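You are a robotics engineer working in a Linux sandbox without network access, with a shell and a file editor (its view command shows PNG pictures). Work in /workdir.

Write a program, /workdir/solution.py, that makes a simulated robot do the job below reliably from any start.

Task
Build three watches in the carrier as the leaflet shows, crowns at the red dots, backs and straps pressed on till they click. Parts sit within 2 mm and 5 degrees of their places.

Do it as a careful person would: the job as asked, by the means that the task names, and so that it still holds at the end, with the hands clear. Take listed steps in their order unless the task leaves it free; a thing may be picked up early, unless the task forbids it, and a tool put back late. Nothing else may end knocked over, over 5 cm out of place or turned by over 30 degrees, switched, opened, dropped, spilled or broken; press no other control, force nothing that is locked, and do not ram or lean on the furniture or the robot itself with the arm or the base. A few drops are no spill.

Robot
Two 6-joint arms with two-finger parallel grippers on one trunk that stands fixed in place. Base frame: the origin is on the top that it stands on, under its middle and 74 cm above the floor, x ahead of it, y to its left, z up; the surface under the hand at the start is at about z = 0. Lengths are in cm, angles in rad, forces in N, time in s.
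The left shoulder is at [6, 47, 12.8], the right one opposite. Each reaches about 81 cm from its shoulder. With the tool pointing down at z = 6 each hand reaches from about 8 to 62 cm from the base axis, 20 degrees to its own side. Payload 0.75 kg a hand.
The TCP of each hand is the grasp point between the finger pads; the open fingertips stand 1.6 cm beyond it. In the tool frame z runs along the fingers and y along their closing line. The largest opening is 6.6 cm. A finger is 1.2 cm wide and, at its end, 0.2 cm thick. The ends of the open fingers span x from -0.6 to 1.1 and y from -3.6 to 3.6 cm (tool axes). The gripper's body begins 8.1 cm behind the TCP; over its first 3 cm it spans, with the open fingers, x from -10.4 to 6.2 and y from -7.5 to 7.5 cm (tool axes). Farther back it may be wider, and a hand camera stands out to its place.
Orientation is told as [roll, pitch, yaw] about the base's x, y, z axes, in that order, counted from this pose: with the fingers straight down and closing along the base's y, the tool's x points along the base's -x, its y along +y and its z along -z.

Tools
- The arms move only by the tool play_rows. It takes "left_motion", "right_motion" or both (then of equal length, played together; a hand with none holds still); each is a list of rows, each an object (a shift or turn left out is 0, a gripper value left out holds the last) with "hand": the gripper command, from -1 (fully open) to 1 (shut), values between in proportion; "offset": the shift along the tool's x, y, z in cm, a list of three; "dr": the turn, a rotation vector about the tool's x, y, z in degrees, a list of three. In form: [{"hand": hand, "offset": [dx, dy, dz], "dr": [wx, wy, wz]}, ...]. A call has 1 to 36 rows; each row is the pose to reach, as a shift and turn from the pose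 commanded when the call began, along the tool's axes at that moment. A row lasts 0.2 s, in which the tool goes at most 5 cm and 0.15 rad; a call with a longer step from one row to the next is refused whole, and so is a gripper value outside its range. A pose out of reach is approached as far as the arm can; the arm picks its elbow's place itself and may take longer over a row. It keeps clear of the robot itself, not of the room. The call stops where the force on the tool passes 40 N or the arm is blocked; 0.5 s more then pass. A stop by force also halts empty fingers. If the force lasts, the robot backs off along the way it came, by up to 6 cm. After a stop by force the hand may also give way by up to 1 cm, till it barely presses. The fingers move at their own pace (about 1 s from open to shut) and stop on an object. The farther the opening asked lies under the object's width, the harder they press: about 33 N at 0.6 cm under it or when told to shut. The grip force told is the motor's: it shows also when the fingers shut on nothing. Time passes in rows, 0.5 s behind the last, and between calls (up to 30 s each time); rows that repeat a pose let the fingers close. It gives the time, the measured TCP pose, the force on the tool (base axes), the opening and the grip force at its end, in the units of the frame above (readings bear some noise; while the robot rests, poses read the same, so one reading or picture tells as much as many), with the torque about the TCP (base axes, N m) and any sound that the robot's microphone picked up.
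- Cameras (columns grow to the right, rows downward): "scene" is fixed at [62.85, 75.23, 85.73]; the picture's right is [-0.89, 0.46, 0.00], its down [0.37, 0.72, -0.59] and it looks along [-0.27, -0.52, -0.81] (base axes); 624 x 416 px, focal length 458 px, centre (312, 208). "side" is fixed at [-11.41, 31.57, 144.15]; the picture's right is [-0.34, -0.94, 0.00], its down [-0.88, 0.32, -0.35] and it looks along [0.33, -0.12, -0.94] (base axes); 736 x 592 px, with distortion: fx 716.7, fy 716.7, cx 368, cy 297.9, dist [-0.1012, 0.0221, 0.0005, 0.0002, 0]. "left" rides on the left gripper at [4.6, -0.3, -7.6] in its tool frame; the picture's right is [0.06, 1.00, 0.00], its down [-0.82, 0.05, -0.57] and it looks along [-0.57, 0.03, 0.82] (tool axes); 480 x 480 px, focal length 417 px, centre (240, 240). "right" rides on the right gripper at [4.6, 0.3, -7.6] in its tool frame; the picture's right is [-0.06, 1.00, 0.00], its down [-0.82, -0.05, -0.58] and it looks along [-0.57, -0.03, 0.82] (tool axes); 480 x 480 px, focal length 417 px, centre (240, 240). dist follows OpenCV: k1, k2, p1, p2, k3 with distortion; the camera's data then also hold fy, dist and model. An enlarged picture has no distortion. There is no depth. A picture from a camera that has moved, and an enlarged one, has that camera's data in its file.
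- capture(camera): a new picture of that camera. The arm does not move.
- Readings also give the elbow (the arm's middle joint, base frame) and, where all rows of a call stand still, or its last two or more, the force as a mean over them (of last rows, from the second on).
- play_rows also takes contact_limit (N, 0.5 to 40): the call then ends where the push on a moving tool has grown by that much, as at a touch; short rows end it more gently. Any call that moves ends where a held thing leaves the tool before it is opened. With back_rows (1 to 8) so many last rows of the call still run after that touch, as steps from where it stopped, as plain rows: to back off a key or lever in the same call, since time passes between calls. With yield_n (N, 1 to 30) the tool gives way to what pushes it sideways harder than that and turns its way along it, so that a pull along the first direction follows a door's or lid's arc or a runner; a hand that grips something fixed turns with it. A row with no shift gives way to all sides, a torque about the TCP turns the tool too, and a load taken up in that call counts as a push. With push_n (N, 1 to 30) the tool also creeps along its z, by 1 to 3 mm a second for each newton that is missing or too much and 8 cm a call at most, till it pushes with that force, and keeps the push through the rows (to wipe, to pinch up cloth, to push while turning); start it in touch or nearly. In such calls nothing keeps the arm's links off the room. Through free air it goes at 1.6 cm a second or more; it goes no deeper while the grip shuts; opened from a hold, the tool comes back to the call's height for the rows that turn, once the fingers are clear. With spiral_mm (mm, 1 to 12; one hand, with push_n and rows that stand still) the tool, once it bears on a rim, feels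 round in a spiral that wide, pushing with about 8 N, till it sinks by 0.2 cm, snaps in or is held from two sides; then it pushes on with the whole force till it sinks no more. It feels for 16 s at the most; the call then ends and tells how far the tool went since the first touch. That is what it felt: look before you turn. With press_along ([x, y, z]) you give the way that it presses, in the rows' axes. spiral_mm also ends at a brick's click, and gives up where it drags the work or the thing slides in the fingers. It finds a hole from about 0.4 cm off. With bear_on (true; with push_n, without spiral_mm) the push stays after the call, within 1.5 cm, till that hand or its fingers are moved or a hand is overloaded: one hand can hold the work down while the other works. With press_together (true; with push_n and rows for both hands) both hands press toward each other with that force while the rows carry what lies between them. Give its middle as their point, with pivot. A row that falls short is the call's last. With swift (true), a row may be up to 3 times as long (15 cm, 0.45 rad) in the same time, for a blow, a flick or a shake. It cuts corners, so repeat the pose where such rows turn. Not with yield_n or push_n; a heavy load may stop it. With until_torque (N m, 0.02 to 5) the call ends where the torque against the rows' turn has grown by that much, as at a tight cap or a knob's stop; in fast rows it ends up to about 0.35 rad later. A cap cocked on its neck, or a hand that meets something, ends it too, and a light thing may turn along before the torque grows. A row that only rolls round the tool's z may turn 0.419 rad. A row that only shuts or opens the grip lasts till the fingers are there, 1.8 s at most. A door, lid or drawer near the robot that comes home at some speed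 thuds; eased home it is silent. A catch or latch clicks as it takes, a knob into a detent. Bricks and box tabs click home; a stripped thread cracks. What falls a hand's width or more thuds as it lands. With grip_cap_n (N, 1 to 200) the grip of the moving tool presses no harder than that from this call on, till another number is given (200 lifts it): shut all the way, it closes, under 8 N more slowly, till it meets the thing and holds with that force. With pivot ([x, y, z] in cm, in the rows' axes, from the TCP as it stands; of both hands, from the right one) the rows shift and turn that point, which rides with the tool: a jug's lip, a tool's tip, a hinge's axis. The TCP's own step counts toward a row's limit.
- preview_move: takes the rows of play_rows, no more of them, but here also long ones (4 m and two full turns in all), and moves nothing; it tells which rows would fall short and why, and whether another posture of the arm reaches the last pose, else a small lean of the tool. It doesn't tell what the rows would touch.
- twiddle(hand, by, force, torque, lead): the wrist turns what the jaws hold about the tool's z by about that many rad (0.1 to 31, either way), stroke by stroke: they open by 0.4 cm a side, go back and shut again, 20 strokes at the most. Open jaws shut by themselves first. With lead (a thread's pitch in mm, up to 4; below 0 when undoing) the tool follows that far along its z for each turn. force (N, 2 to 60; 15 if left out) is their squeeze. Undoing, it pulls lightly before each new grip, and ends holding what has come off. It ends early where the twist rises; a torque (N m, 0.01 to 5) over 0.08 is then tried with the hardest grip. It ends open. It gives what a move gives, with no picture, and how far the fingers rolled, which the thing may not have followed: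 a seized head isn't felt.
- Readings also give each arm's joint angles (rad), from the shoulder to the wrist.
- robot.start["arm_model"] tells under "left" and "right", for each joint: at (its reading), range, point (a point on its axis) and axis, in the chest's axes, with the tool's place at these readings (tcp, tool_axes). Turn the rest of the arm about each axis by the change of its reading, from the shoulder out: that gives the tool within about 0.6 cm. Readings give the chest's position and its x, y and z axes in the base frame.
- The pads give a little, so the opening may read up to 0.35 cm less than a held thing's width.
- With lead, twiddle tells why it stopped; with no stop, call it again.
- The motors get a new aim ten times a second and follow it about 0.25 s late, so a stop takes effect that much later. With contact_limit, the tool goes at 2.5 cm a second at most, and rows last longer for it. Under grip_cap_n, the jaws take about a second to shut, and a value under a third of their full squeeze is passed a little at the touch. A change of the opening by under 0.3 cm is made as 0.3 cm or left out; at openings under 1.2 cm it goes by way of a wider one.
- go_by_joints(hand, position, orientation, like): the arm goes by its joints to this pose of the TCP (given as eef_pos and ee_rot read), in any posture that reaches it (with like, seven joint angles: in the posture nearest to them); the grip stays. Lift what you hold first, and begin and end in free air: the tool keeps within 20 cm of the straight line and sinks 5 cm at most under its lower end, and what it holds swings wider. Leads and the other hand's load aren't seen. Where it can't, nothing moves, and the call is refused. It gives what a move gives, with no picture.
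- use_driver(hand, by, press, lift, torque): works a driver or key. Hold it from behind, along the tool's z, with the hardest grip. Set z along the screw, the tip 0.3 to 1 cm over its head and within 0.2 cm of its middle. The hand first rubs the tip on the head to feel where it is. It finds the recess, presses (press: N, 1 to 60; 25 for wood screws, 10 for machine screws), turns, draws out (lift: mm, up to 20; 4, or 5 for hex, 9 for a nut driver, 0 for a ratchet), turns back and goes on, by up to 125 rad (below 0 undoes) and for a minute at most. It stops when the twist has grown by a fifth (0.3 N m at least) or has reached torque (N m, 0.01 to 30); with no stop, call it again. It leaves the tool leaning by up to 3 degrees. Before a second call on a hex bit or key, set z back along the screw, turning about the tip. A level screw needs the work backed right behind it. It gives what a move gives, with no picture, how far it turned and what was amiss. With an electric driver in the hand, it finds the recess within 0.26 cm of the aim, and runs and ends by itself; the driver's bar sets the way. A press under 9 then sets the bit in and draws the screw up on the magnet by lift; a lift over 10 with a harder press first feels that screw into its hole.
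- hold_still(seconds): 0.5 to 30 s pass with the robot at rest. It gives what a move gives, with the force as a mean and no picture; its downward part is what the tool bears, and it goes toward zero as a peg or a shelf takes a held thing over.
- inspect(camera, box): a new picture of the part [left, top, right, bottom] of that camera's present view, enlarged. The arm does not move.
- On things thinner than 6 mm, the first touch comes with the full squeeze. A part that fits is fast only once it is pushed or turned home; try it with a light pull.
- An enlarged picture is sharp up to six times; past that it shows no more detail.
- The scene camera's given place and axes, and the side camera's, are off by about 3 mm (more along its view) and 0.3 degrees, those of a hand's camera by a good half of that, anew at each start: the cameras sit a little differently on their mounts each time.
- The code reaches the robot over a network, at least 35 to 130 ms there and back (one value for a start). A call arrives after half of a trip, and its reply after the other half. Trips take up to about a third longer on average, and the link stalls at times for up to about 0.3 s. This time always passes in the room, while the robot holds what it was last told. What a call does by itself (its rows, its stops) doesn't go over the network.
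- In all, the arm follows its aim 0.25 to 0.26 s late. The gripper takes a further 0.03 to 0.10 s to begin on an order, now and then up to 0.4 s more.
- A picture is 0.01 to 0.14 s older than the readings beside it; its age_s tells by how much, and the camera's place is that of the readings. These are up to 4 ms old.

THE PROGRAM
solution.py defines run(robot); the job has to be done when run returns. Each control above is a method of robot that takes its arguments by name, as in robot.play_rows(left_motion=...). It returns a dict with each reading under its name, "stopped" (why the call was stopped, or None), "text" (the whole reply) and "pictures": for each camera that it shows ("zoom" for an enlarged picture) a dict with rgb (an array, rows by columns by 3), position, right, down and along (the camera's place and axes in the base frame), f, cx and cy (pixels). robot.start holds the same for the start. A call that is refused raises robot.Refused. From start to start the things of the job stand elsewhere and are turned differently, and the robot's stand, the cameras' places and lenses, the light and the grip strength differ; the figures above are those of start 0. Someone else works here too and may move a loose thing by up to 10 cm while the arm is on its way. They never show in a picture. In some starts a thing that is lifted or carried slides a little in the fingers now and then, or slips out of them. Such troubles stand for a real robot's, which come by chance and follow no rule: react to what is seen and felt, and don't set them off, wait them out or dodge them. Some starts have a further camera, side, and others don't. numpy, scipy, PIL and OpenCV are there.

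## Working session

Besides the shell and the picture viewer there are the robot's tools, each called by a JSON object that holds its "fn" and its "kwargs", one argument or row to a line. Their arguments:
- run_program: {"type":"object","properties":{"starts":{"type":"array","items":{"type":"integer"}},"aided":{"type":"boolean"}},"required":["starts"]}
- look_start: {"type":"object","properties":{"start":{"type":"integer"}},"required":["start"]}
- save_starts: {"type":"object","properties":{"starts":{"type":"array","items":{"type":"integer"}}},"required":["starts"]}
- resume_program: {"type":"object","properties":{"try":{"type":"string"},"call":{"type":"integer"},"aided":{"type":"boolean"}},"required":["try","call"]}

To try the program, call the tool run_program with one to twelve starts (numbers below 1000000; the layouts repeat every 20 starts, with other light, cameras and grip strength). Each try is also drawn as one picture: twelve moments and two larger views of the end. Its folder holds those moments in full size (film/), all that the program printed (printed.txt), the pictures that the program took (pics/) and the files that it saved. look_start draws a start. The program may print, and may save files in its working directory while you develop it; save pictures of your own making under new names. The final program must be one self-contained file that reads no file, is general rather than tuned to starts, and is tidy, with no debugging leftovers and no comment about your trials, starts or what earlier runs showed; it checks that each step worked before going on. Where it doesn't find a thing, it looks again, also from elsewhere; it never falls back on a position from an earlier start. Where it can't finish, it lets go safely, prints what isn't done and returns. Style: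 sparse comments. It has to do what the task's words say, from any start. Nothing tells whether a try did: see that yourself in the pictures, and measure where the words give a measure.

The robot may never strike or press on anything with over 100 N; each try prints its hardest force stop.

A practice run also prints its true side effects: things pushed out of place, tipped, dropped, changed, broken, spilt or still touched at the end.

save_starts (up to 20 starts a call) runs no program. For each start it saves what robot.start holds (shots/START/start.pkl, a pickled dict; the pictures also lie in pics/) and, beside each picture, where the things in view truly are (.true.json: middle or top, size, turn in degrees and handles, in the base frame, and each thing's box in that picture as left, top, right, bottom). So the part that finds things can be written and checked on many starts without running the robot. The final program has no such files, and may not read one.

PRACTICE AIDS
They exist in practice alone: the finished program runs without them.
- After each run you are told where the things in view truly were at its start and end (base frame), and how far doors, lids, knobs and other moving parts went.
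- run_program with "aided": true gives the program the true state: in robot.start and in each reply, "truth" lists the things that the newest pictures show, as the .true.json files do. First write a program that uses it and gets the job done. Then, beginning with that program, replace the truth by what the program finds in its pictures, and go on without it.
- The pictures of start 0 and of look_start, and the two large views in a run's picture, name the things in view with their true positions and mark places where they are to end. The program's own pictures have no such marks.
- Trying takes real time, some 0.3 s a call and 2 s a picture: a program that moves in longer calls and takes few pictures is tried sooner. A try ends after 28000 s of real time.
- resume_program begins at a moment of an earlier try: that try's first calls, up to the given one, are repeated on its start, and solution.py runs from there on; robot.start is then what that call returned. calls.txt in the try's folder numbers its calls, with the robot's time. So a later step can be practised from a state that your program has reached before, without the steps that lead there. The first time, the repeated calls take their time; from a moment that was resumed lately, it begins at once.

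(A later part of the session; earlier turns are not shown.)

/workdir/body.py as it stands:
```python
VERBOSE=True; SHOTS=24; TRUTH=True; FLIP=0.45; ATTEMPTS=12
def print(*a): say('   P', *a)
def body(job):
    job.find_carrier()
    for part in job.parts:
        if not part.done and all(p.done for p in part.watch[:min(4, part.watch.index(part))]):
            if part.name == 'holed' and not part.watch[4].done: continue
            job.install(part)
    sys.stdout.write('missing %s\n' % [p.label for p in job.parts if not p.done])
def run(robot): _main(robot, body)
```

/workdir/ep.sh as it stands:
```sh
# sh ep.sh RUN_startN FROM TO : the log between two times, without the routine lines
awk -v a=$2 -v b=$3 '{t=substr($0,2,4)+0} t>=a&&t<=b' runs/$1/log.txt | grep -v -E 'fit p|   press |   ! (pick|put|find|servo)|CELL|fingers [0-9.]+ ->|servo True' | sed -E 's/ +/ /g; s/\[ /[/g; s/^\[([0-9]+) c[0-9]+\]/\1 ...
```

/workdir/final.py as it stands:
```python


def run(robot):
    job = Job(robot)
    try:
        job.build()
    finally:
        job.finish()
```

{"fn": "run_program", "kwargs": {
  "starts": [84,86,89,92],
  "aided": true
}}

```text
start 84: the program ran to its end; ended at 1955 s after 1018 calls; force stops 0; side effects: none; picture: runs/049_start84/film.png
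truly, at the start (base frame, cm): black watch case middle [26.4, 26.9, 0.5], turned -66.0 degrees; framed main board middle [46.1, 36.2, 1.5], turned -81.0 degrees; silver watch cell middle [38.6, 35.0, 1.5], turned -81.0 degrees; white watch case middle [27.5, 18.2, 0.5], turned 87.0 degrees; framed main board middle [47.2, 28.8, 1.5], turned -81.0 degrees; silver watch cell middle [39.7, 27.6, 1.5], turned -81.0 degrees; pink watch case middle [21.3, 35.8, 0.5], turned 59.0 degrees; framed main board middle [48.4, 21.3, 1.5], turned -81.0 degrees; silver watch cell middle [40.9, 20.2, 1.5], turned -81.0 degrees; black back cover middle [28.9, -37.4, 1.6], turned -99.0 degrees; black buckle strap middle [41.0, -38.8, 1.4], turned -99.0 degrees; black holed strap middle [41.6, -43.5, 1.3], turned -99.0 degrees; white back cover middle [31.2, -22.6, 1.6], turned -99.0 degrees; white buckle strap middle [43.9, -20.6, 1.4], turned -99.0 degrees; white holed strap middle [44.5, -25.3, 1.3], turned -99.0 degrees; pink back cover middle [30.0, -30.0, 1.6], turned -99.0 degrees
truly, at the end (base frame, cm): black watch case middle [42.9, 6.2, 1.5], turned -50.0 degrees; framed main board middle [44.9, 4.6, 1.9], turned 124.0 degrees; silver watch cell middle [38.6, 35.0, 1.5], turned -81.0 degrees; white watch case middle [35.0, -0.2, 1.9], turned -90.0 degrees; framed main board middle [45.8, -4.1, 1.2], turned 89.0 degrees; pink watch case middle [35.0, -8.2, 1.9], turned -90.0 degrees; silver watch cell middle [40.9, 20.2, 1.5], turned -81.0 degrees; black back cover middle [28.9, -37.4, 1.6], turned -99.0 degrees; black buckle strap middle [41.0, -38.8, 1.4], turned -99.0 degrees; black holed strap middle [41.6, -43.5, 1.3], turned -99.0 degrees; white back cover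 middle [31.2, -22.6, 1.6], turned -99.0 degrees; white buckle strap middle [43.9, -20.6, 1.4], turned -99.0 degrees; white holed strap middle [44.5, -25.3, 1.3], turned -99.0 degrees; pink back cover middle [35.0, -8.0, 2.6], turned 91.0 degrees; pink buckle strap middle [28.1, -8.1, 2.2], turned -89.0 degrees; pink holed strap middle [43.3, -8.0, 2.1], turned -90.0 degrees
missing ['case of the black watch', 'board of the black watch', 'board of the white watch', 'cell of the black watch', 'cell of the white watch', 'back of the black watch', 'back of the white watch', 'buckle strap of the black watch', 'buckle strap of the white watch', 'holed strap of the black watch', 'holed strap of the white watch']

start 86: the program ran to its end; ended at 1382 s after 915 calls; force stops 0; side effects: none; picture: runs/049_start86/film.png
truly, at the start (base frame, cm): black watch case middle [21.8, 32.2, 0.5], turned 137.0 degrees; framed main board middle [48.6, 34.4, 1.5], turned -85.0 degrees; silver watch cell middle [41.0, 33.7, 1.5], turned -85.0 degrees; white watch case middle [26.5, 21.2, 0.5], turned 130.0 degrees; framed main board middle [49.2, 26.9, 1.5], turned -85.0 degrees; silver watch cell middle [41.6, 26.3, 1.5], turned -85.0 degrees; pink watch case middle [27.6, 40.2, 0.5], turned -86.0 degrees; framed main board middle [49.9, 19.4, 1.5], turned -85.0 degrees; silver watch cell middle [42.3, 18.8, 1.5], turned -85.0 degrees; black back cover middle [27.2, -41.3, 1.6], turned -74.0 degrees; black buckle strap middle [38.7, -37.3, 1.4], turned -74.0 degrees; black holed strap middle [41.3, -41.4, 1.3], turned -74.0 degrees; white back cover middle [23.0, -26.8, 1.6], turned -74.0 degrees; white buckle strap middle [33.7, -19.6, 1.4], turned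 -74.0 degrees; white holed strap middle [36.3, -23.7, 1.3], turned -74.0 degrees; pink back cover middle [25.1, -34.1, 1.6], turned -74.0 degrees
truly, at the end (base frame, cm): black watch case middle [35.0, 7.8, 1.9], turned -90.0 degrees; framed main board middle [48.6, 34.4, 1.5], turned -85.0 degrees; silver watch cell middle [41.0, 33.7, 1.5], turned -85.0 degrees; white watch case middle [35.0, -0.2, 1.9], turned -90.0 degrees; framed main board middle [35.0, -0.1, 1.9], turned -90.0 degrees; silver watch cell middle [41.6, 26.3, 1.5], turned -85.0 degrees; pink watch case middle [27.6, 40.2, 0.5], turned -86.0 degrees; framed main board middle [35.0, 7.9, 1.9], turned -90.0 degrees; silver watch cell middle [34.7, -0.1, 2.0], turned -91.0 degrees; black back cover middle [27.2, -41.3, 1.6], turned -74.0 degrees; black buckle strap middle [38.7, -37.3, 1.4], turned -74.0 degrees; black holed strap middle [41.3, -41.4, 1.3], turned -74.0 degrees; white back cover middle [35.0, 0.0, 2.6], turned -90.0 degrees; white buckle strap middle [28.1, 0.0, 2.2], turned -90.0 degrees; white holed strap middle [43.3, 0.0, 2.1], turned -90.0 degrees; pink back cover middle [25.1, -34.1, 1.6], turned -74.0 degrees
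missing ['case of the pink watch', 'board of the pink watch', 'board of the black watch', 'cell of the pink watch', 'cell of the black watch', 'back of the pink watch', 'back of the black watch', 'buckle strap of the pink watch', 'buckle strap of the black watch', 'holed strap of the pink watch', 'holed strap of the black watch']

start 89: the program ran to its end; ended at 1409 s after 888 calls; force stops 0; side effects: none; picture: runs/049_start89/film.png
truly, at the start (base frame, cm): black watch case middle [60.2, 34.6, 0.5], turned 127.0 degrees; framed main board middle [49.7, 35.5, 1.5], turned -95.0 degrees; silver watch cell middle [42.2, 36.1, 1.5], turned -95.0 degrees; white watch case middle [43.7, 46.3, 0.5], turned -19.0 degrees; framed main board middle [49.1, 28.1, 1.5], turned -95.0 degrees; silver watch cell middle [41.6, 28.7, 1.5], turned -95.0 degrees; pink watch case middle [29.0, 41.1, 0.5], turned -128.0 degrees; framed main board middle [48.5, 20.6, 1.5], turned -95.0 degrees; silver watch cell middle [41.0, 21.2, 1.5], turned -95.0 degrees; black back cover middle [23.8, -38.9, 1.6], turned -115.0 degrees; black buckle strap middle [35.2, -43.5, 1.4], turned -115.0 degrees; black holed strap middle [34.4, -48.2, 1.3], turned -115.0 degrees; white back cover middle [30.1, -25.3, 1.6], turned -115.0 degrees; white buckle strap middle [42.9, -26.8, 1.4], turned -115.0 degrees; white holed strap middle [42.2, -31.5, 1.3], turned -115.0 degrees; pink back cover middle [27.0, -32.1, 1.6], turned -115.0 degrees
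truly, at the end (base frame, cm): black watch case middle [35.0, 7.8, 1.9], turned -90.0 degrees; framed main board middle [49.7, 35.5, 1.5], turned -95.0 degrees; silver watch cell middle [42.2, 36.2, 1.5], turned -95.0 degrees; white watch case middle [44.9, 4.1, 2.1], turned -91.0 degrees; framed main board middle [35.0, 8.0, 1.9], turned -90.0 degrees; silver watch cell middle [34.6, 8.0, 2.1], turned -89.0 degrees; pink watch case middle [40.8, 3.6, 1.5], turned -99.0 degrees; framed main board middle [47.2, 18.3, 1.1], turned -86.0 degrees; silver watch cell middle [48.6, 4.0, 1.8], turned 93.0 degrees; black back cover middle [23.8, -38.9, 1.6], turned -115.0 degrees; black buckle strap middle [35.2, -43.5, 1.4], turned -115.0 degrees; black holed strap middle [34.4, -48.2, 1.3], turned -115.0 degrees; white back cover middle [30.1, -25.3, 1.6], turned -115.0 degrees; white buckle strap middle [42.9, -26.8, 1.4], turned -115.0 degrees; white holed strap middle [42.2, -31.5, 1.3], turned -115.0 degrees; pink back cover middle [27.0, -32.1, 1.6], turned -115.0 degrees
missing ['case of the pink watch', 'case of the white watch', 'board of the pink watch', 'board of the white watch', 'cell of the pink watch', 'cell of the black watch', 'cell of the white watch', 'back of the pink watch', 'back of the black watch', 'back of the white watch', 'buckle strap of the pink watch', 'buckle strap of the black watch', 'buckle strap of the white watch', 'holed strap of the pink watch', 'holed strap of the black watch', 'holed strap of the white watch']

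start 92: the program ran to its end; ended at 1481 s after 994 calls; force stops 0; side effects: none; picture: runs/049_start92/film.png
truly, at the start (base frame, cm): black watch case middle [34.6, 49.0, 0.5], turned 101.0 degrees; framed main board middle [44.7, 38.8, 1.5], turned -91.0 degrees; silver watch cell middle [37.1, 38.9, 1.5], turned -91.0 degrees; white watch case middle [17.1, 28.4, 0.5], turned -38.0 degrees; framed main board middle [44.6, 31.3, 1.5], turned -91.0 degrees; silver watch cell middle [37.1, 31.4, 1.5], turned -91.0 degrees; pink watch case middle [24.3, 37.0, 0.5], turned -90.0 degrees; framed main board middle [44.6, 23.8, 1.5], turned -91.0 degrees; silver watch cell middle [37.0, 23.9, 1.5], turned -91.0 degrees; black back cover middle [24.5, -35.9, 1.6], turned -92.0 degrees; black buckle strap middle [36.8, -35.6, 1.4], turned -92.0 degrees; black holed strap middle [38.0, -40.2, 1.3], turned -92.0 degrees; white back cover middle [24.9, -20.9, 1.6], turned -92.0 degrees; white buckle strap middle [37.2, -17.2, 1.4], turned -92.0 degrees; white holed strap middle [38.5, -21.8, 1.3], turned -92.0 degrees; pink back cover middle [24.7, -28.4, 1.6], turned -92.0 degrees
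truly, at the end (base frame, cm): 
missing ['case of the pink watch', 'case of the white watch', 'board of the pink watch', 'board of the white watch', 'cell of the pink watch', 'cell of the black watch', 'cell of the white watch', 'back of the pink watch', 'back of the black watch', 'back of the white watch', 'buckle strap of the pink watch', 'buckle strap of the black watch', 'buckle strap of the white watch', 'holed strap of the pink watch', 'holed strap of the black watch', 'holed strap of the white watch']
```

```bash
cd /workdir && cat > fl.sh <<'EOF'
# sh fl.sh RUN_startN FROM TO : short log of recoveries
W=${W:-120} sh ep.sh $1 $2 $3 | grep -v -E "pair p|strays p|put seat|SIDE|heard: snap|ALONG|pressed.*True|seen p.*True" | sed -E 's/ real [0-9]+ MB [0-9]+//; s/ opening.*//'
EOF
cat > tr.py <<'EOF'
import re,sys,ast,numpy as np
for l in sys.stdin:
    m=re.match(r'(.*TRUTH \w+) (.*) trail (.*)',l)
    if m:
        tr=ast.literal_eval(m[3]); best=[]
        for e in m[2].split('; '):
            k=re.match(r'(\w+) (\[.*\]) y(\S+) t(\S+)',e)
            if k and tr: best.append((np.hypot(*(np.array(ast.literal_eval(k[2])[:2])-tr[0])),e))
        l='%s %s trail %s\n'%(m[1],min(best)[1] if best else '-',tr[:1])
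    print(l.rstrip()[:125])
EOF
sed -i 's/W=${W:-120} sh/W=400 sh/; s/ opening.\*\/\/.$/&| python tr.py/' fl.sh; sh fl.sh 049_start84 0 1100 | head -90
```

```text
18 carrier [35.67 0.36 1.19 -89.63] ['case pink', 'case of the black watch', 'case of the white watch']
60 FOUND case pink [22.07 36.3 0.15 57.98] p7
75 picked case pink left heading -0 lean 0
90 seen p14 case [-12. -8.56 -0.39] [0. -0.6 0.6] away
90 put [-4. -8.6]
112 picked case pink right heading -0 lean 6
124 INSTALL case pink True
134 FOUND case black [26.85 27.71 0.02 -67.1 ] p22
148 picked case black left heading 90 lean 28
167 TURNED case black p26
167 TRUTH case black [46.0, 3.8, 1.5] y-89.0 t180 trail [[46.0, 4.0]]
181 EXAMINED p29 case under none
197 EXAMINED p32 case under [45.98 4.14 1.26 94.51] t16
197 FOUND case black [-4.12 10.8 -0.59 -175.08] p32
218 P the case black is not where it was put
218 TRUTH case black [46.0, 3.8, 1.5] y-89.0 t180 trail [[47.0, 3.0]]
243 EXAMINED p36 case under [46.27 4.02 0.89 96.46] t16
243 FOUND case black [-4.06 11.08 -0.74 -172.89] p36
263 P the case black is not where it was put
263 TRUTH case black [46.0, 3.8, 1.5] y-89.0 t180 trail [[46.0, 3.0]]
293 EXAMINED p40 case under none
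327 EXAMINED p44 case under none
444 EXAMINED p62 case under none
449 ! GAVE UP case black too many views black [46.0, 3.8, 1.5] y-89.0 t180; white [27.5, 18.2, 0.5] y87.0 t0; pink [35.0, -8.
449 P gave up case black
490 FOUND case white [27.99 18.53 -0.25 85.37] p64
504 picked case white left heading -0 lean 6
526 INSTALL case white True
534 FOUND board pink [45.98 36.43 1.53 -82.09] p73
552 picked board pink left heading -90 lean 28
576 TURNED board pink p79
576 TRUTH board framed [47.6, 3.6, 1.8] y94.0 t158 trail [[47.0, 4.0]]
580 EXAMINED p80 board under none
631 EXAMINED p87 board none
650 EXAMINED p90 board [48.48 21.69 1.61 -81.97] t1
650 FOUND board pink [48.48 21.69 1.4 -81.97] p90
666 picked board pink left heading 90 lean 0
679 seen p97 board [-11.94 -9.63 -0.62] [0.5 0.1 0.4] away
679 put [-4. -9.6]
700 picked board pink right heading 90 lean 0
714 INSTALL board pink True
726 FOUND board white [47.21 29.09 1.54 -81.88] p105
738 picked board white left heading -90 lean 28
759 EVENT stopped in row 6 (left hand): the held thing left the tool; the commanded pose is now the []
759 P the left arm was stopped: stopped in row 6 (left hand): the held thing left the tool; the commanded pose is now the mea
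783 TRUTH board framed [44.9, 4.7, 2.0] y114.0 t23 trail [[44.0, 4.0]]
802 EXAMINED p112 board under [52.75 3.61 0.19 -54.15] t3
802 FOUND board white [52.75 3.6 -0.02 -54.15] p112
826 picked board white left heading 180 lean 18
830 P the carrier is not where it was
846 seen p121 board [3.97 -9.71 -0.57] [-0. -0.3 0. ] away
846 put [4. -9.6]
869 picked board white right heading 90 lean 28
887 TURNED board white p125
887 TRUTH board framed [46.3, -4.0, 1.2] y91.0 t0 trail [[47.0, -6.0]]
902 EXAMINED p128 board none
927 EXAMINED p131 board none
944 EXAMINED p133 board [45.1 4.97 2.34 114.28] t30
944 FOUND board white [-4.78 9.67 0.86 -155.17] p133
988 P the fingers missed the board white
990 TRUTH board framed [44.9, 4.6, 1.9] y124.0 t25 trail [[46.0, 4.0]]
1020 EXAMINED p144 board none
1033 EXAMINED p146 board none
1063 EXAMINED p149 board none
1075 EXAMINED p151 board none
```

```bash
cd /workdir && ls && wc -l src/*.py final.py hooks.py body*.py && cat fin.sh mk.sh fl.sh
```

```text
an1.py
an10.py
an11.py
an12.py
an13.py
an14.py
an15.py
an2.py
an3.py
an4.py
an5.py
an6.py
an7.py
an8.py
an9.py
b1.pkl
body.py
body_drop.py
body_flip.py
body_main.py
body_press.py
bundle.py
carriers.pkl
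col.py
dbg.py
dev.py
dr.py
ed.py
ep.sh
fin.sh
final.py
fl.sh
geo.py
hooks.py
kin.py
lg.sh
lib0.py
lint.py
mem.txt
mk.sh
mont.py
mp.py
o1.txt
o2.txt
ov.py
p1.py
p2.py
p3.py
p4.py
p5.py
p6.py
pics
plot.py
pv.py
rec_044.pkl
resume.py
runs
sd.py
shapefit.py
shapes_p.py
shots
sm.sh
solution.py
src
src_v1
src_v2
src_v3
src_v4
src_v5
st1.py
start0
survey.py
t1.py
t10.py
t11.py
t12.py
t13.py
t14.py
t15.py
t16.py
t17.py
t2.py
t3.py
t4.py
t5.py
t6.py
t7.py
t8.py
t9.py
td.py
te.py
tr.py
truth.py
ts.py
v
zv.py
   146 src/a_geom.py
   219 src/b_view.py
   129 src/c_parts.py
   169 src/c_search.py
   195 src/c_stray.py
    50 src/d_kin.py
   270 src/e_arm.py
   973 src/g_job.py
     8 final.py
   195 hooks.py
    10 body.py
    10 body_drop.py
    10 body_flip.py
     6 body_main.py
    20 body_press.py
  2410 total
cd /workdir
cat src/*.py final.py | grep -v DEBUG > solution.py; python -c "import solution"
# sh mk.sh [RUN CALL]
cd /workdir
python - "$@" <<'P' > resume.py
import sys,glob,pickle,base64,os
if len(sys.argv)<3: print('RESUME=None')
else:
    f=glob.glob('runs/%s*'%sys.argv[1])[0]+'/state.pkl'; n=int(sys.argv[2])
    print('RESUME=(%d,%r)'%(n,base64.b64encode(pickle.load(open(f,'rb'))[n]) if os.path.exists(f) else None))
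P
cat src/*.py resume.py hooks.py survey.py body.py > solution.py; python -c "import solution"
# sh fl.sh RUN_startN FROM TO : short log of recoveries
W=400 sh ep.sh $1 $2 $3 | grep -v -E "pair p|strays p|put seat|SIDE|heard: snap|ALONG|pressed.*True|seen p.*True" | sed -E 's/ real [0-9]+ MB [0-9]+//; s/ opening.*//'| python tr.py
```

```bash
cd /workdir && cat src/a_geom.py src/b_view.py src/c_parts.py
```

```text
import re
from collections import Counter
from functools import lru_cache
from itertools import chain

import cv2
import numpy as np
from scipy.spatial.transform import Rotation

inv = np.linalg.inv
norm = np.linalg.norm
DOWN = np.diag([-1.0, 1.0, -1.0])


# ---------------------------------------------------------------- poses (4 x 4, cm)

def pose(p=(0, 0, 0), R=None):
    T = np.eye(4)
    T[:3, 3] = p
    if R is not None:
        T[:3, :3] = R
    return T


def turn(w):
    return Rotation.from_rotvec(w).as_matrix()


def turn_of(R):
    return Rotation.from_matrix(R[:3, :3]).as_rotvec()


def flat(x=0.0, y=0.0, z=0.0, yaw=0.0):
    return pose((x, y, z), turn([0, 0, yaw]))


def step_pose(v):
    return pose(v[:3], turn(v[3:]))


def step_of(T):
    return np.r_[T[:3, 3], turn_of(T)]


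def yaw_of(T):
    return np.arctan2(T[1, 0] - T[0, 1], T[0, 0] + T[1, 1])


def tilt_of(T):
    return np.arccos(np.clip(T[2, 2], -1, 1))


def wrap(a):
    return (a + np.pi) % (2 * np.pi) - np.pi


def apply(T, X):
    return np.asarray(X, float) @ T[:3, :3].T + T[:3, 3]


def unit(v):
    return v / np.maximum(norm(v, axis=-1, keepdims=True), 1e-9)


# ---------------------------------------------------------------- shapes

def rect(x0, x1, y0, y1):
    return np.array([[x0, y0], [x1, y0], [x1, y1], [x0, y1]], float)


def rounded(a, b, r, n=4, at=(0, 0)):
    ang = np.linspace(0, np.pi / 2, n + 1)
    return np.array([[sx * (a - r) + r * np.cos(t + k * np.pi / 2), sy * (b - r) + r * np.sin(t + k * np.pi / 2)]
                     for k, (sx, sy) in enumerate([(1, 1), (-1, 1), (-1, -1), (1, -1)]) for t in ang]) + at


def disc(x, y, r, n=12):
    ang = np.arange(n) * 2 * np.pi / n
    return np.c_[x + r * np.cos(ang), y + r * np.sin(ang)]


def raised(outline, z):
    return np.c_[outline, np.full(len(outline), z)]


class Shape:
    """A union of convex solids, each with a material."""

    def __init__(self):
        self.solids, self.edges, self.planes = [], [], None

    def loft(self, rings, material, sharp=True):
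        rings = np.array(rings, float)
        middle = rings.mean((0, 1))
        nxt = np.roll(rings, -1, 1)
        sides = unit(np.cross(nxt[1:] - rings[:-1], rings[1:] - nxt[:-1]))
        mids = (rings[1:] + rings[:-1] + nxt[1:] + nxt[:-1]) / 4
        sides *= np.sign(((mids - middle) * sides).sum(-1, keepdims=True))
        caps = unit(np.cross(rings[[0, -1]] - middle, nxt[[0, -1]] - middle).sum(1))
        caps *= np.sign(((rings[[0, -1]].mean(1) - middle) * caps).sum(-1, keepdims=True))
        normals = np.vstack([sides.reshape(-1, 3), caps])
        on = np.vstack([mids.reshape(-1, 3), rings[[0, -1]].mean(1)])
        self.solids.append((normals, (normals * on).sum(1), rings.reshape(-1, 3), material))
        if sharp:
            n = rings.shape[1]
            faces = np.concatenate([np.tile(caps[0], (1, n, 1)), sides, np.tile(caps[1], (1, n, 1))])
            self.edges.append(np.stack([rings, nxt, faces[:-1], faces[1:]], 2).reshape(-1, 4, 3))
            self.edges.append(np.stack([rings[:-1], rings[1:], np.roll(sides, 1, 1), sides], 2).reshape(-1, 4, 3))
        return self

    def prism(self, outline, z0, z1, material, sharp=True):
        return self.loft([raised(outline, z0), raised(outline, z1)], material, sharp)

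    def label(self, outline, z, material):
        self.prism(outline, z - 0.01, z + 0.003, material)
        self.edges[-2:] = [self.edges[-2][len(outline):]]
        return self

    def ring(self, section, material):
        """A closed wall; section holds, for each corner of its cross-section, the outline that it follows."""
        section = np.array(section).transpose(1, 0, 2)
        for a, b in zip(section, np.roll(section, -1, 0)):
            self.loft([a, b], material)
            self.edges[-2:] = [self.edges[-1]]
        return self

    def lines(self):
        return np.concatenate(self.edges)

    def corners(self):
        return np.vstack([solid[2] for solid in self.solids])

    def join(self, other, T):
        """Add another shape, placed at T."""
        E, R = other.lines(), T[:3, :3]
        self.solids += [(normals @ R.T, offsets + normals @ R.T @ T[:3, 3], apply(T, corners), material)
                        for normals, offsets, corners, material in other.solids]
        self.edges.append(np.concatenate([apply(T, E[:, :2]), E[:, 2:] @ R.T], 1))
        return self

    def holds(self, X):
        """Which of the points X lie inside."""
        if self.planes is None:
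            most = max(len(solid[1]) for solid in self.solids)
            self.planes = np.array([np.resize(np.c_[normals, -offsets], (most, 4)) for normals, offsets, _, _ in self.solids])
        return (self.planes @ np.c_[X, np.ones(len(X))].T < 0).all(1).any(0)


# ---------------------------------------------------------------- fitting shapes to pictures

PAINT = {'mat': (60, 110, 150), 'plate': (92, 95, 104), 'tray': (135, 135, 142), 'gold': (212, 172, 98),
         'dot': (205, 35, 40), 'black': (38, 38, 41), 'white': (228, 226, 222), 'pink': (242, 152, 175),
         'screen': (150, 150, 156), 'flex': (225, 145, 30), 'pcb': (150, 28, 42), 'steel': (185, 183, 186),
         'tape': (205, 168, 15), 'lens': (25, 26, 30), 'green': (60, 180, 90), 'diode': (140, 148, 170),
         'foil': (185, 183, 186), 'mirror': (100, 100, 104), 'glass': (30, 30, 34), 'finger': (40, 40, 44),
         'other': (205, 205, 210)}
MATERIALS = list(PAINT)
COLOURS = np.array(list(PAINT.values()), float)
PLATE_PAINT, TRAY, BLACK, TAPE, FOIL, MIRROR, FINGER, OTHER = map(
    MATERIALS.index, ('plate', 'tray', 'black', 'tape', 'foil', 'mirror', 'finger', 'other'))


class Picture:
    def __init__(self, data):
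        self.rgb = np.asarray(data['rgb'])[..., :3].astype(np.uint8)
        self.f = float(data['f'])
        self.centre = np.array([data['cx'], data['cy']], float) - 0.5
        self.size = np.array(self.rgb.shape[1::-1])
        u, _, vt = np.linalg.svd(np.array([data['right'], data['down'], data['along']], float).T)
        self.told = pose(data['position'], u @ vt)

    def project(self, Y):
        return Y[..., :2] / np.maximum(Y[..., 2:], 0.5) * self.f + self.centre

    def rays(self, uv):
        uv = np.asarray(uv, float)
        return np.concatenate([(uv - self.centre) / self.f, np.ones(uv.shape[:-1] + (1,))], -1)

    def inside(self, uv, margin=0):
        return ((uv >= margin) & (uv <= self.size - 1 - margin)).all(-1)

    @lru_cache(8)
    def smooth(self, sigma):
        return cv2.GaussianBlur(self.rgb.astype(np.float32), (0, 0), sigma)

    def sample(self, uv, sigma=0.8):
        grid = uv.reshape(len(uv), -1, 2).astype(np.float32)
        got = cv2.remap(self.smooth(sigma), grid, None, cv2.INTER_LINEAR, borderMode=cv2.BORDER_REPLICATE)
        return got.reshape(uv.shape[:-1] + (3,))


def cast(pic, scene, uv, ground):
    """What the pixels uv see of scene, a list of (shape, pose in the camera): depth, material, normal, index."""
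    rays = pic.rays(uv)
    depth = np.full(len(uv), 1e4)
    material = np.full(len(uv), MATERIALS.index(ground))
    normal = np.tile(scene[0][1][:3, 2], (len(uv), 1))
    owner = np.full(len(uv), -1)
    for index, (shape, M) in enumerate(scene):
        eye = -M[:3, :3].T @ M[:3, 3]
        dirs = rays @ M[:3, :3]
        for normals, offsets, corners, name in shape.solids:
            Y = apply(M, corners)
            if Y[:, 2].min() > 0.5:
                box = pic.project(Y)
                near = np.flatnonzero(((uv >= box.min(0)) & (uv <= box.max(0))).all(1))
            else:
                near = np.arange(len(uv))
            if not len(near):
                continue
            slope = dirs[near] @ normals.T
            t = (offsets - normals @ eye) / np.where(np.abs(slope) < 1e-9, 1e-9, slope)
            enter = np.where(slope < 0, t, -1e9)
            first = enter.max(1)
            hit = (first < np.where(slope < 0, 1e9, t).min(1)) & (first > 0) & (first < depth[near])
            at = near[hit]
            depth[at], material[at], owner[at] = first[hit], MATERIALS.index(name), index
            normal[at] = normals[enter[hit].argmax(1)] @ M[:3, :3].T
    return depth, material, normal, owner


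class Marks:
    """Points on the edges of scene[0] that the picture should show, with the change of colour across them."""

    def __init__(self, pic, scene, ground, creases=False, fingers=False):
        shape, M = scene[0]
        E = shape.lines()
        eye = -M[:3, :3].T @ M[:3, 3]
        facing = (((eye - E[:, 0])[:, None] * E[:, 2:]).sum(-1) > 0).any(1)
        A, B = apply(M, E[:, 0]), apply(M, E[:, 1])
        length = norm(pic.project(A) - pic.project(B), axis=1)
        gap = np.clip(length[facing].sum() / 400, 3, 6)
        count = np.where(facing & (length > 2.5) & (np.maximum(A[:, 2], B[:, 2]) > 2),
                         np.clip(np.round(length / gap), 1, 150), 0).astype(int)
        edge = np.repeat(np.arange(len(E)), count)
        t = (np.arange(len(edge)) - np.repeat(np.cumsum(count) - count, count) + 0.5) / count[edge]
        Y = A[edge] + t[:, None] * (B - A)[edge]
        keep = pic.inside(pic.project(Y), 4) & (Y[:, 2] > 2)
        edge, t, Y = edge[keep], t[keep], Y[keep]
        uv = pic.project(Y)
        along = unit(pic.project(Y + 0.01 * unit(B - A)[edge]) - uv)
        across = along[:, ::-1] * [1, -1]
        wide = 4 + pic.f / 140
        probes = [uv + k * across for k in (-0.3, 0.3, -2.0, 2.0, -wide, wide)]
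        depth, material, normal, owner = (a.reshape((6, len(uv)) + a.shape[1:])
                                          for a in cast(pic, scene, np.concatenate(probes), ground))
        slack = 0.02 + 3 * Y[:, 2] / pic.f
        keep = (depth[:2].min(0) > Y[:, 2] - slack) & (owner[:2] == 0).any(0) & (material[:4] != OTHER).all(0)
        if not fingers:
            keep &= (material != FINGER).all(0)
        crease = material[0] == material[1]
        bent = ((normal[0] * normal[1]).sum(1) < 0.8) | (np.abs(depth[0] - depth[1]) > 0.15)
        colours = COLOURS[material[2:4]]
        change = colours[1] - colours[0]
        crease |= norm(change, axis=1) < 22
        # The light on a steep face is unknown, so there only the change of hue counts.
        steep = normal[2:4] @ M[:3, 2] < 0.7
        own = unit(np.where(steep[0][:, None], colours[0], colours[1]))
        hue = change - own * (change * own).sum(1, keepdims=True)
        by_hue = steep.any(0) & (norm(hue, axis=1) > 30) & (not fingers)
        change = np.where(by_hue[:, None], hue, change)
        keep &= (~crease | (bent & creases)) & (material[0] == material[2]) & (material[1] == material[3])
        self.edge, self.t, self.crease = edge[keep], t[keep], crease[keep]
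        self.X = (E[edge, 0] + t[:, None] * (E[edge, 1] - E[edge, 0]))[keep]
        self.across, self.along = across[keep], along[keep]
        self.change = np.where(self.crease[:, None], 3 ** -0.5, unit(change[keep]))
        shiny = np.isin(material[2:4], (FOIL, MIRROR)).any(0) & (material[2:4] != TAPE).all(0)
        self.weight = np.where(shiny & (pic.f > 600), 0.15, np.where(by_hue, 0.4, 1.0))[keep]
        # Glossy black may look lighter than the grey beside it.
        self.glossy = (((material[2:4] == BLACK) & ~steep).any(0) & np.isin(material[2:4], (PLATE_PAINT, TRAY)).any(0))[keep]

    def strength(self, slope, pick=slice(None), crease=0.6):
        """How well the colour slopes (mark, place, rgb) match."""
        s = (slope * self.change[pick, None]).sum(-1)
        return np.where(self.crease[pick, None], crease * np.abs(s), np.where(self.glossy[pick, None], np.maximum(s, -0.6 * s), s))

    def seek(self, pic, M, reach):
        """Note the best edge within reach px of each mark: its place and its strength."""
        uv = pic.project(apply(M, self.X))
        sigma = 0.8 if reach < 6 else 1.4
        k = np.arange(-np.ceil(reach) - 2, np.ceil(reach) + 2.1, 1.0)
        line = uv[:, None] + k[None, :, None] * self.across[:, None]
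        profile = sum(pic.sample(line + s * self.along[:, None], sigma) for s in (-2, 0, 2)) / 3
        s = self.strength((profile[:, 2:] - profile[:, :-2]) / 2)
        left, mid, right, k = s[:, :-2], s[:, 1:-1], s[:, 2:], k[2:-2]
        peak = (mid >= left) & (mid > right) & (mid > 0)
        best = np.where(peak, mid * np.exp(-0.5 * (k / (0.8 * reach)) ** 2), 0).argmax(1)
        i = np.arange(len(uv)), best
        shift = k[best] + 0.5 * (left[i] - right[i]) / np.minimum(left[i] - 2 * mid[i] + right[i], -1e-6) * peak[i]
        self.found = uv + shift[:, None] * self.across
        self.clarity = np.where(peak[i] & pic.inside(self.found, 2), mid[i] * sigma / 0.8, 0)

    def pull(self, pic, M, reach):
        """The normal equations for a step of the shape, in its own axes, toward the edges that were found."""
        Y = apply(M, self.X)
        self.miss = ((self.found - pic.project(Y)) * self.across).sum(1)
        g = np.c_[self.across, -(self.across * Y[:, :2]).sum(1) / Y[:, 2]] * (pic.f / Y[:, 2:]) @ M[:3, :3]
        J = np.c_[g, np.cross(self.X, g)]
        trust = np.clip((self.clarity - 1.0) / 6, 0, 1) * self.weight
        w = trust / (1 + (self.miss / (0.3 * reach)) ** 2) ** 2 / (0.6 * reach) ** 2
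        return J.T @ (J * w[:, None]), J.T @ (w * self.miss)

    def result(self, M):
        self.good = (np.abs(self.miss) < 1.5) & (self.clarity > 2)
        sure = ~self.crease
        f = Fit(M, np.average(self.good[sure], weights=self.weight[sure]) if sure.any() else 0.0, int(self.good.sum()))
        f.marks, f.good, f.error = self, self.good, float(np.sqrt((self.miss[self.good] ** 2).mean())) if self.good.any() else 9.0  # DEBUG
        return f

    def slide(self, pic, M, reach):
        """The shift in the picture, up to reach px, at which the marks match best, and that match."""
        pick = np.arange(0, len(self.X), len(self.X) // 250 + 1)
        uv = pic.project(apply(M, self.X))
        best, score = np.zeros(2), 0.0
        while True:
            pitch = max(1.5, reach / 14)
            sigma = round(max(1.0, 0.6 * pitch), 1)
            k = np.arange(-np.ceil(reach / pitch), np.ceil(reach / pitch) + 0.1) * pitch
            shifts = best + np.stack(np.meshgrid(k, k), -1).reshape(-1, 2)
            at, n = uv[pick, None] + shifts, sigma * self.across[pick, None]
            s = np.tanh(self.strength(pic.sample(at + n, sigma) - pic.sample(at - n, sigma), pick, 0.3) / 45) * pic.inside(at)
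            total = s.mean(0)
            best, score = shifts[total.argmax()], total.max()
            if pitch <= 2.5:
                return best, score
            reach = 2.5 * pitch


class Fit:
    """A pose, with the share and the number of the marks that the picture bears out."""
    error = 9.0  # DEBUG

    def __init__(self, M, share=0.0, count=0):
        self.M, self.share, self.count = M, share, count


def best_of(fits):
    return max(fits, key=lambda f: f.count * f.share, default=Fit(None))


def fit(pic, shape, M0, doubt, others=(), ground='mat', slide=0, reach=8, creases=False, fingers=False):
    """Fit the pose of shape in the camera, from the guess M0 with the given doubts (own axes, cm and rad)."""
    M = M0.copy()
    prior = np.diag(1 / np.asarray(doubt, float) ** 2) if np.ndim(doubt) == 1 else inv(doubt)

    def look(crease):
        return Marks(pic, [(shape, M)] + list(others), ground, creases=crease, fingers=fingers)

    marks = look(False)
    if len(marks.X) < 8:
        return Fit(M0)
    if slide:
        shift, _ = marks.slide(pic, M, slide)
        M[:2, 3] += shift * apply(M, marks.X)[:, 2].mean() / pic.f
    reaches = [r for r in (16, 11, 8, 5.5, 4, 3, 2.5, 2.5) if r <= reach]
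    for k, r in enumerate(reaches):
        if (k == 0 and slide) or r in (8, 4) or (creases and r == 3):
            marks = look(creases and r <= 3)
            if len(marks.X) < 8:
                return Fit(M0)
        marks.seek(pic, M, r)
        for _ in range(3):
            H, g = marks.pull(pic, M, r)
            M = M @ step_pose(np.linalg.solve(H + prior, g - prior @ step_of(inv(M0) @ M)))
    return marks.result(M)


# ---------------------------------------------------------------- the things (own axes: x to the crown, z up)

TINTS = ('black', 'white', 'pink')
LANES = (-8.0, 0.0, 8.0)
CORNERS = ((1, 1), (1, -1), (-1, 1), (-1, -1))
PLATE = -0.37
FAR_EDGE = 14.8


def nest_shape(tint, x=0.0, s=None):
    s = (s or Shape()).prism(rect(x - 2.297, x + 2.297, -3.555, 3.555), PLATE, 0, 'gold')
    s.label(rect(x - 1.39, x + 1.39, -1.196, 1.196), 0, tint).label(disc(x + 2.9, 0, 0.326), PLATE, 'dot')
    for y in (5.536, -4.925, -8.015):
        s.prism(rect(x - 0.794, x + 0.794, y - 0.3, y + 0.3), PLATE, 0.645, 'gold')
    for k in CORNERS:
        s.prism(rect(2.08, 2.305, 1.095, 1.905) * k + [x, 0], 0, 0.375, 'gold')
        s.prism(rect(1.195, 1.905, 3.28, 3.507) * k + [x, 0], 0, 0.375, 'gold')
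    return s


def carrier_shape(tints):
    s = Shape().prism(rect(-12.46, 12.46, -12.46, FAR_EDGE), PLATE - 0.92, PLATE, 'plate')
    for x, tint in zip(LANES, tints):
        nest_shape(tint, x, s).prism(rect(x - 0.794, x + 0.794, 11.435, 12.035), PLATE, 0.645, 'gold')
        s.label(rect(x - 1.42, x + 1.42, 12.99, 14.64), PLATE, tint)
    return s


def case_shape(tint):
    def wall(inset, z):
        return raised(rounded(1.953 - inset, 2.302 - inset, 0.795 - inset), z)
    s = Shape().ring([wall(0, 0.24), wall(0, 0.99), wall(0.04, 1.05), wall(0.21, 1.05), wall(0.314, 0.94),
                      wall(0.314, 0.24)], tint)
    s.prism(rounded(1.85, 2.2, 0.7), 0.25, 0.295, tint, False)
    s.label(rect(-1.293, 1.293, -1.645, 1.645), 0.295, 'screen').label(rect(-0.3, 0.897, -1.248, -0.35), 0.3, 'flex')
    for k in CORNERS:
        s.prism(rect(1.16, 1.488, 2.15, 3.158) * k, 0.13, 0.94, tint)
    for k in CORNERS[:2]:
        s.prism(rect(-1.17, 1.17, 2.2, 3.105) * k, 0.16, 0.323, tint)
    s.loft([np.c_[np.full(12, x), disc(0, 0.635, 0.3)] for x in (1.93, 2.17)], 'other', False)
    return s.prism(np.array([[-1.7, 1.215], [-0.865, 2.05], [-1.55, 1.9]]), 0.29, 0.745, 'gold')


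def board_shape(_=None):
    def wall(inset, z):
        return raised(rounded(1.3 - inset, 1.5 - inset, 0.25 - inset, 2, (0, -0.35)), z)
    a, b, c, k = 1.588, 1.93, 0.298, 0.797
    outline = [[a, c - b], [a, b - c], [a - c, b], [k - a, b], [-a, b - k], [-a, c - b], [c - a, -b], [a - c, -b]]
    s = Shape().prism(np.array(outline), 0, 0.1, 'pcb')
    s.ring([wall(0, 0.1), wall(0, 0.36), wall(0.045, 0.42), wall(0.1, 0.42), wall(0.2, 0.3), wall(0.2, 0.1)], 'black')
    s.prism(rect(-1.2, 1.2, -1.75, 1.05), 0.1, 0.12, 'black', False)
    for y in -0.9 + 0.39 * np.arange(6):
        s.label(rect(1.372, 1.56, y - 0.12, y + 0.12), 0.1, 'gold')
    plug = rect(-0.595, 1.0, 1.24, 1.795)
    return s.prism(plug, 0.1, 0.315, 'black', False).label(plug, 0.315, 'steel')


def cell_shape(_=None):
    top = rect(-1.045, 1.045, -1.251, 1.251)
    s = Shape().prism(top, 0.03, 0.35, 'mirror', False).label(top, 0.35, 'foil')
    return s.label(rect(-0.966, 0.966, 0.79, 1.184), 0.4, 'tape')


def back_shape(tint):
    s = Shape().prism(rounded(1.9, 2.25, 0.745), 0.256, 0.385, tint)
    s.loft([raised(disc(0, 0, 1.245, 24), 0.385), raised(disc(0, 0, 1.146, 24), 0.6)], 'lens')
    for k in (-0.4, 0.4):
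        s.label(rect(-0.114, 0.114, -0.114, 0.114) + [k, 0], 0.6, 'green')
        s.label(rect(-0.114, 0.114, -0.114, 0.114) + [0, k], 0.6, 'diode')
    return s


def watch_shape(tint):
    return case_shape(tint).join(back_shape(tint), pose((0, 0, 0.78)))


def holed_shape(tint):
    s = Shape().prism(rect(-1.083, 1.083, 0.025, 0.74), 0.07, 0.598, tint)
    s.prism(np.vstack([rounded(1.091, 11.87, 0.9)[:10], [[-1.091, 0.65], [1.091, 0.65]]]), 0.285, 0.6, tint)
    return with_holes(s, tint, 0.6)


def with_holes(s, tint, z):
    for k in range(8):
        s.label(rect(-0.2, 0.2, -0.1, 0.1) + [0, 5.575 + 0.7 * k], z, 'tray' if tint == 'black' else 'black')
    return s


def buckle_shape(tint):
    s = Shape().prism(rect(-1.083, 1.083, -0.74, -0.025), 0.07, 0.598, tint)
    s.prism(rect(-1.091, 1.091, -7.83, -0.65), 0.31, 0.6, tint).prism(rect(-1.27, 1.27, -7.11, -6.46), 0.18, 0.8, tint)
    for x in (-1.25, 0, 1.25):
        s.prism(rect(x - 0.12, x + 0.12, -9.0, -7.5), 0.35, 0.6, 'other', False)
    return s.prism(rect(-1.25, 1.25, -9.15, -8.9), 0.35, 0.6, 'other', False)


def finger_shape(opening, length=5.636):
    """Both fingers, from the point midway between their ends, in the tool's axes."""
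    s = Shape()
    tip = rect(-0.505, 0.505, 0.002, 0.153)
    root = tip + (rect(-2.39, 1.685, 0.506, 2.484) - tip) * length / 5.636
    for k in CORNERS[:2]:
        s.loft([raised((tip + [0, opening / 2]) * k, 0), raised((root + [0, opening / 2]) * k, -length)], 'finger')
    return s


def underside_shape(kind, tint):
    upper = shape_of(kind, tint)
    s = Shape().join(upper, pose((0, 0, upper.corners()[:, 2].max()), DOWN))
    if kind == 'case':
        s.loft([raised(rounded(1.953, 2.302, 0.795), 0.81), raised(rounded(1.75, 2.1, 0.6), 1.05)], tint, False)
        s.label(rounded(1.66, 2.0, 0.5), 1.05, 'glass')
    elif kind == 'cell':
        s.label(rect(-1.045, 1.045, -1.251, 1.251), 0.375, 'white')
    elif kind == 'back':
        s.prism(rounded(1.6, 1.95, 0.48), 0.34, 0.6, tint)
    elif kind == 'holed':
        with_holes(s, tint, 0.318)
    return s


@lru_cache(None)
def shape_of(kind, tint=None):
    if kind.endswith(' under'):
        return underside_shape(kind.split()[0], tint)
    return {'carrier': carrier_shape, 'nest': nest_shape, 'case': case_shape, 'board': board_shape, 'cell': cell_shape,
            'back': back_shape, 'watch': watch_shape, 'buckle': buckle_shape, 'holed': holed_shape}[kind](tint)
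```

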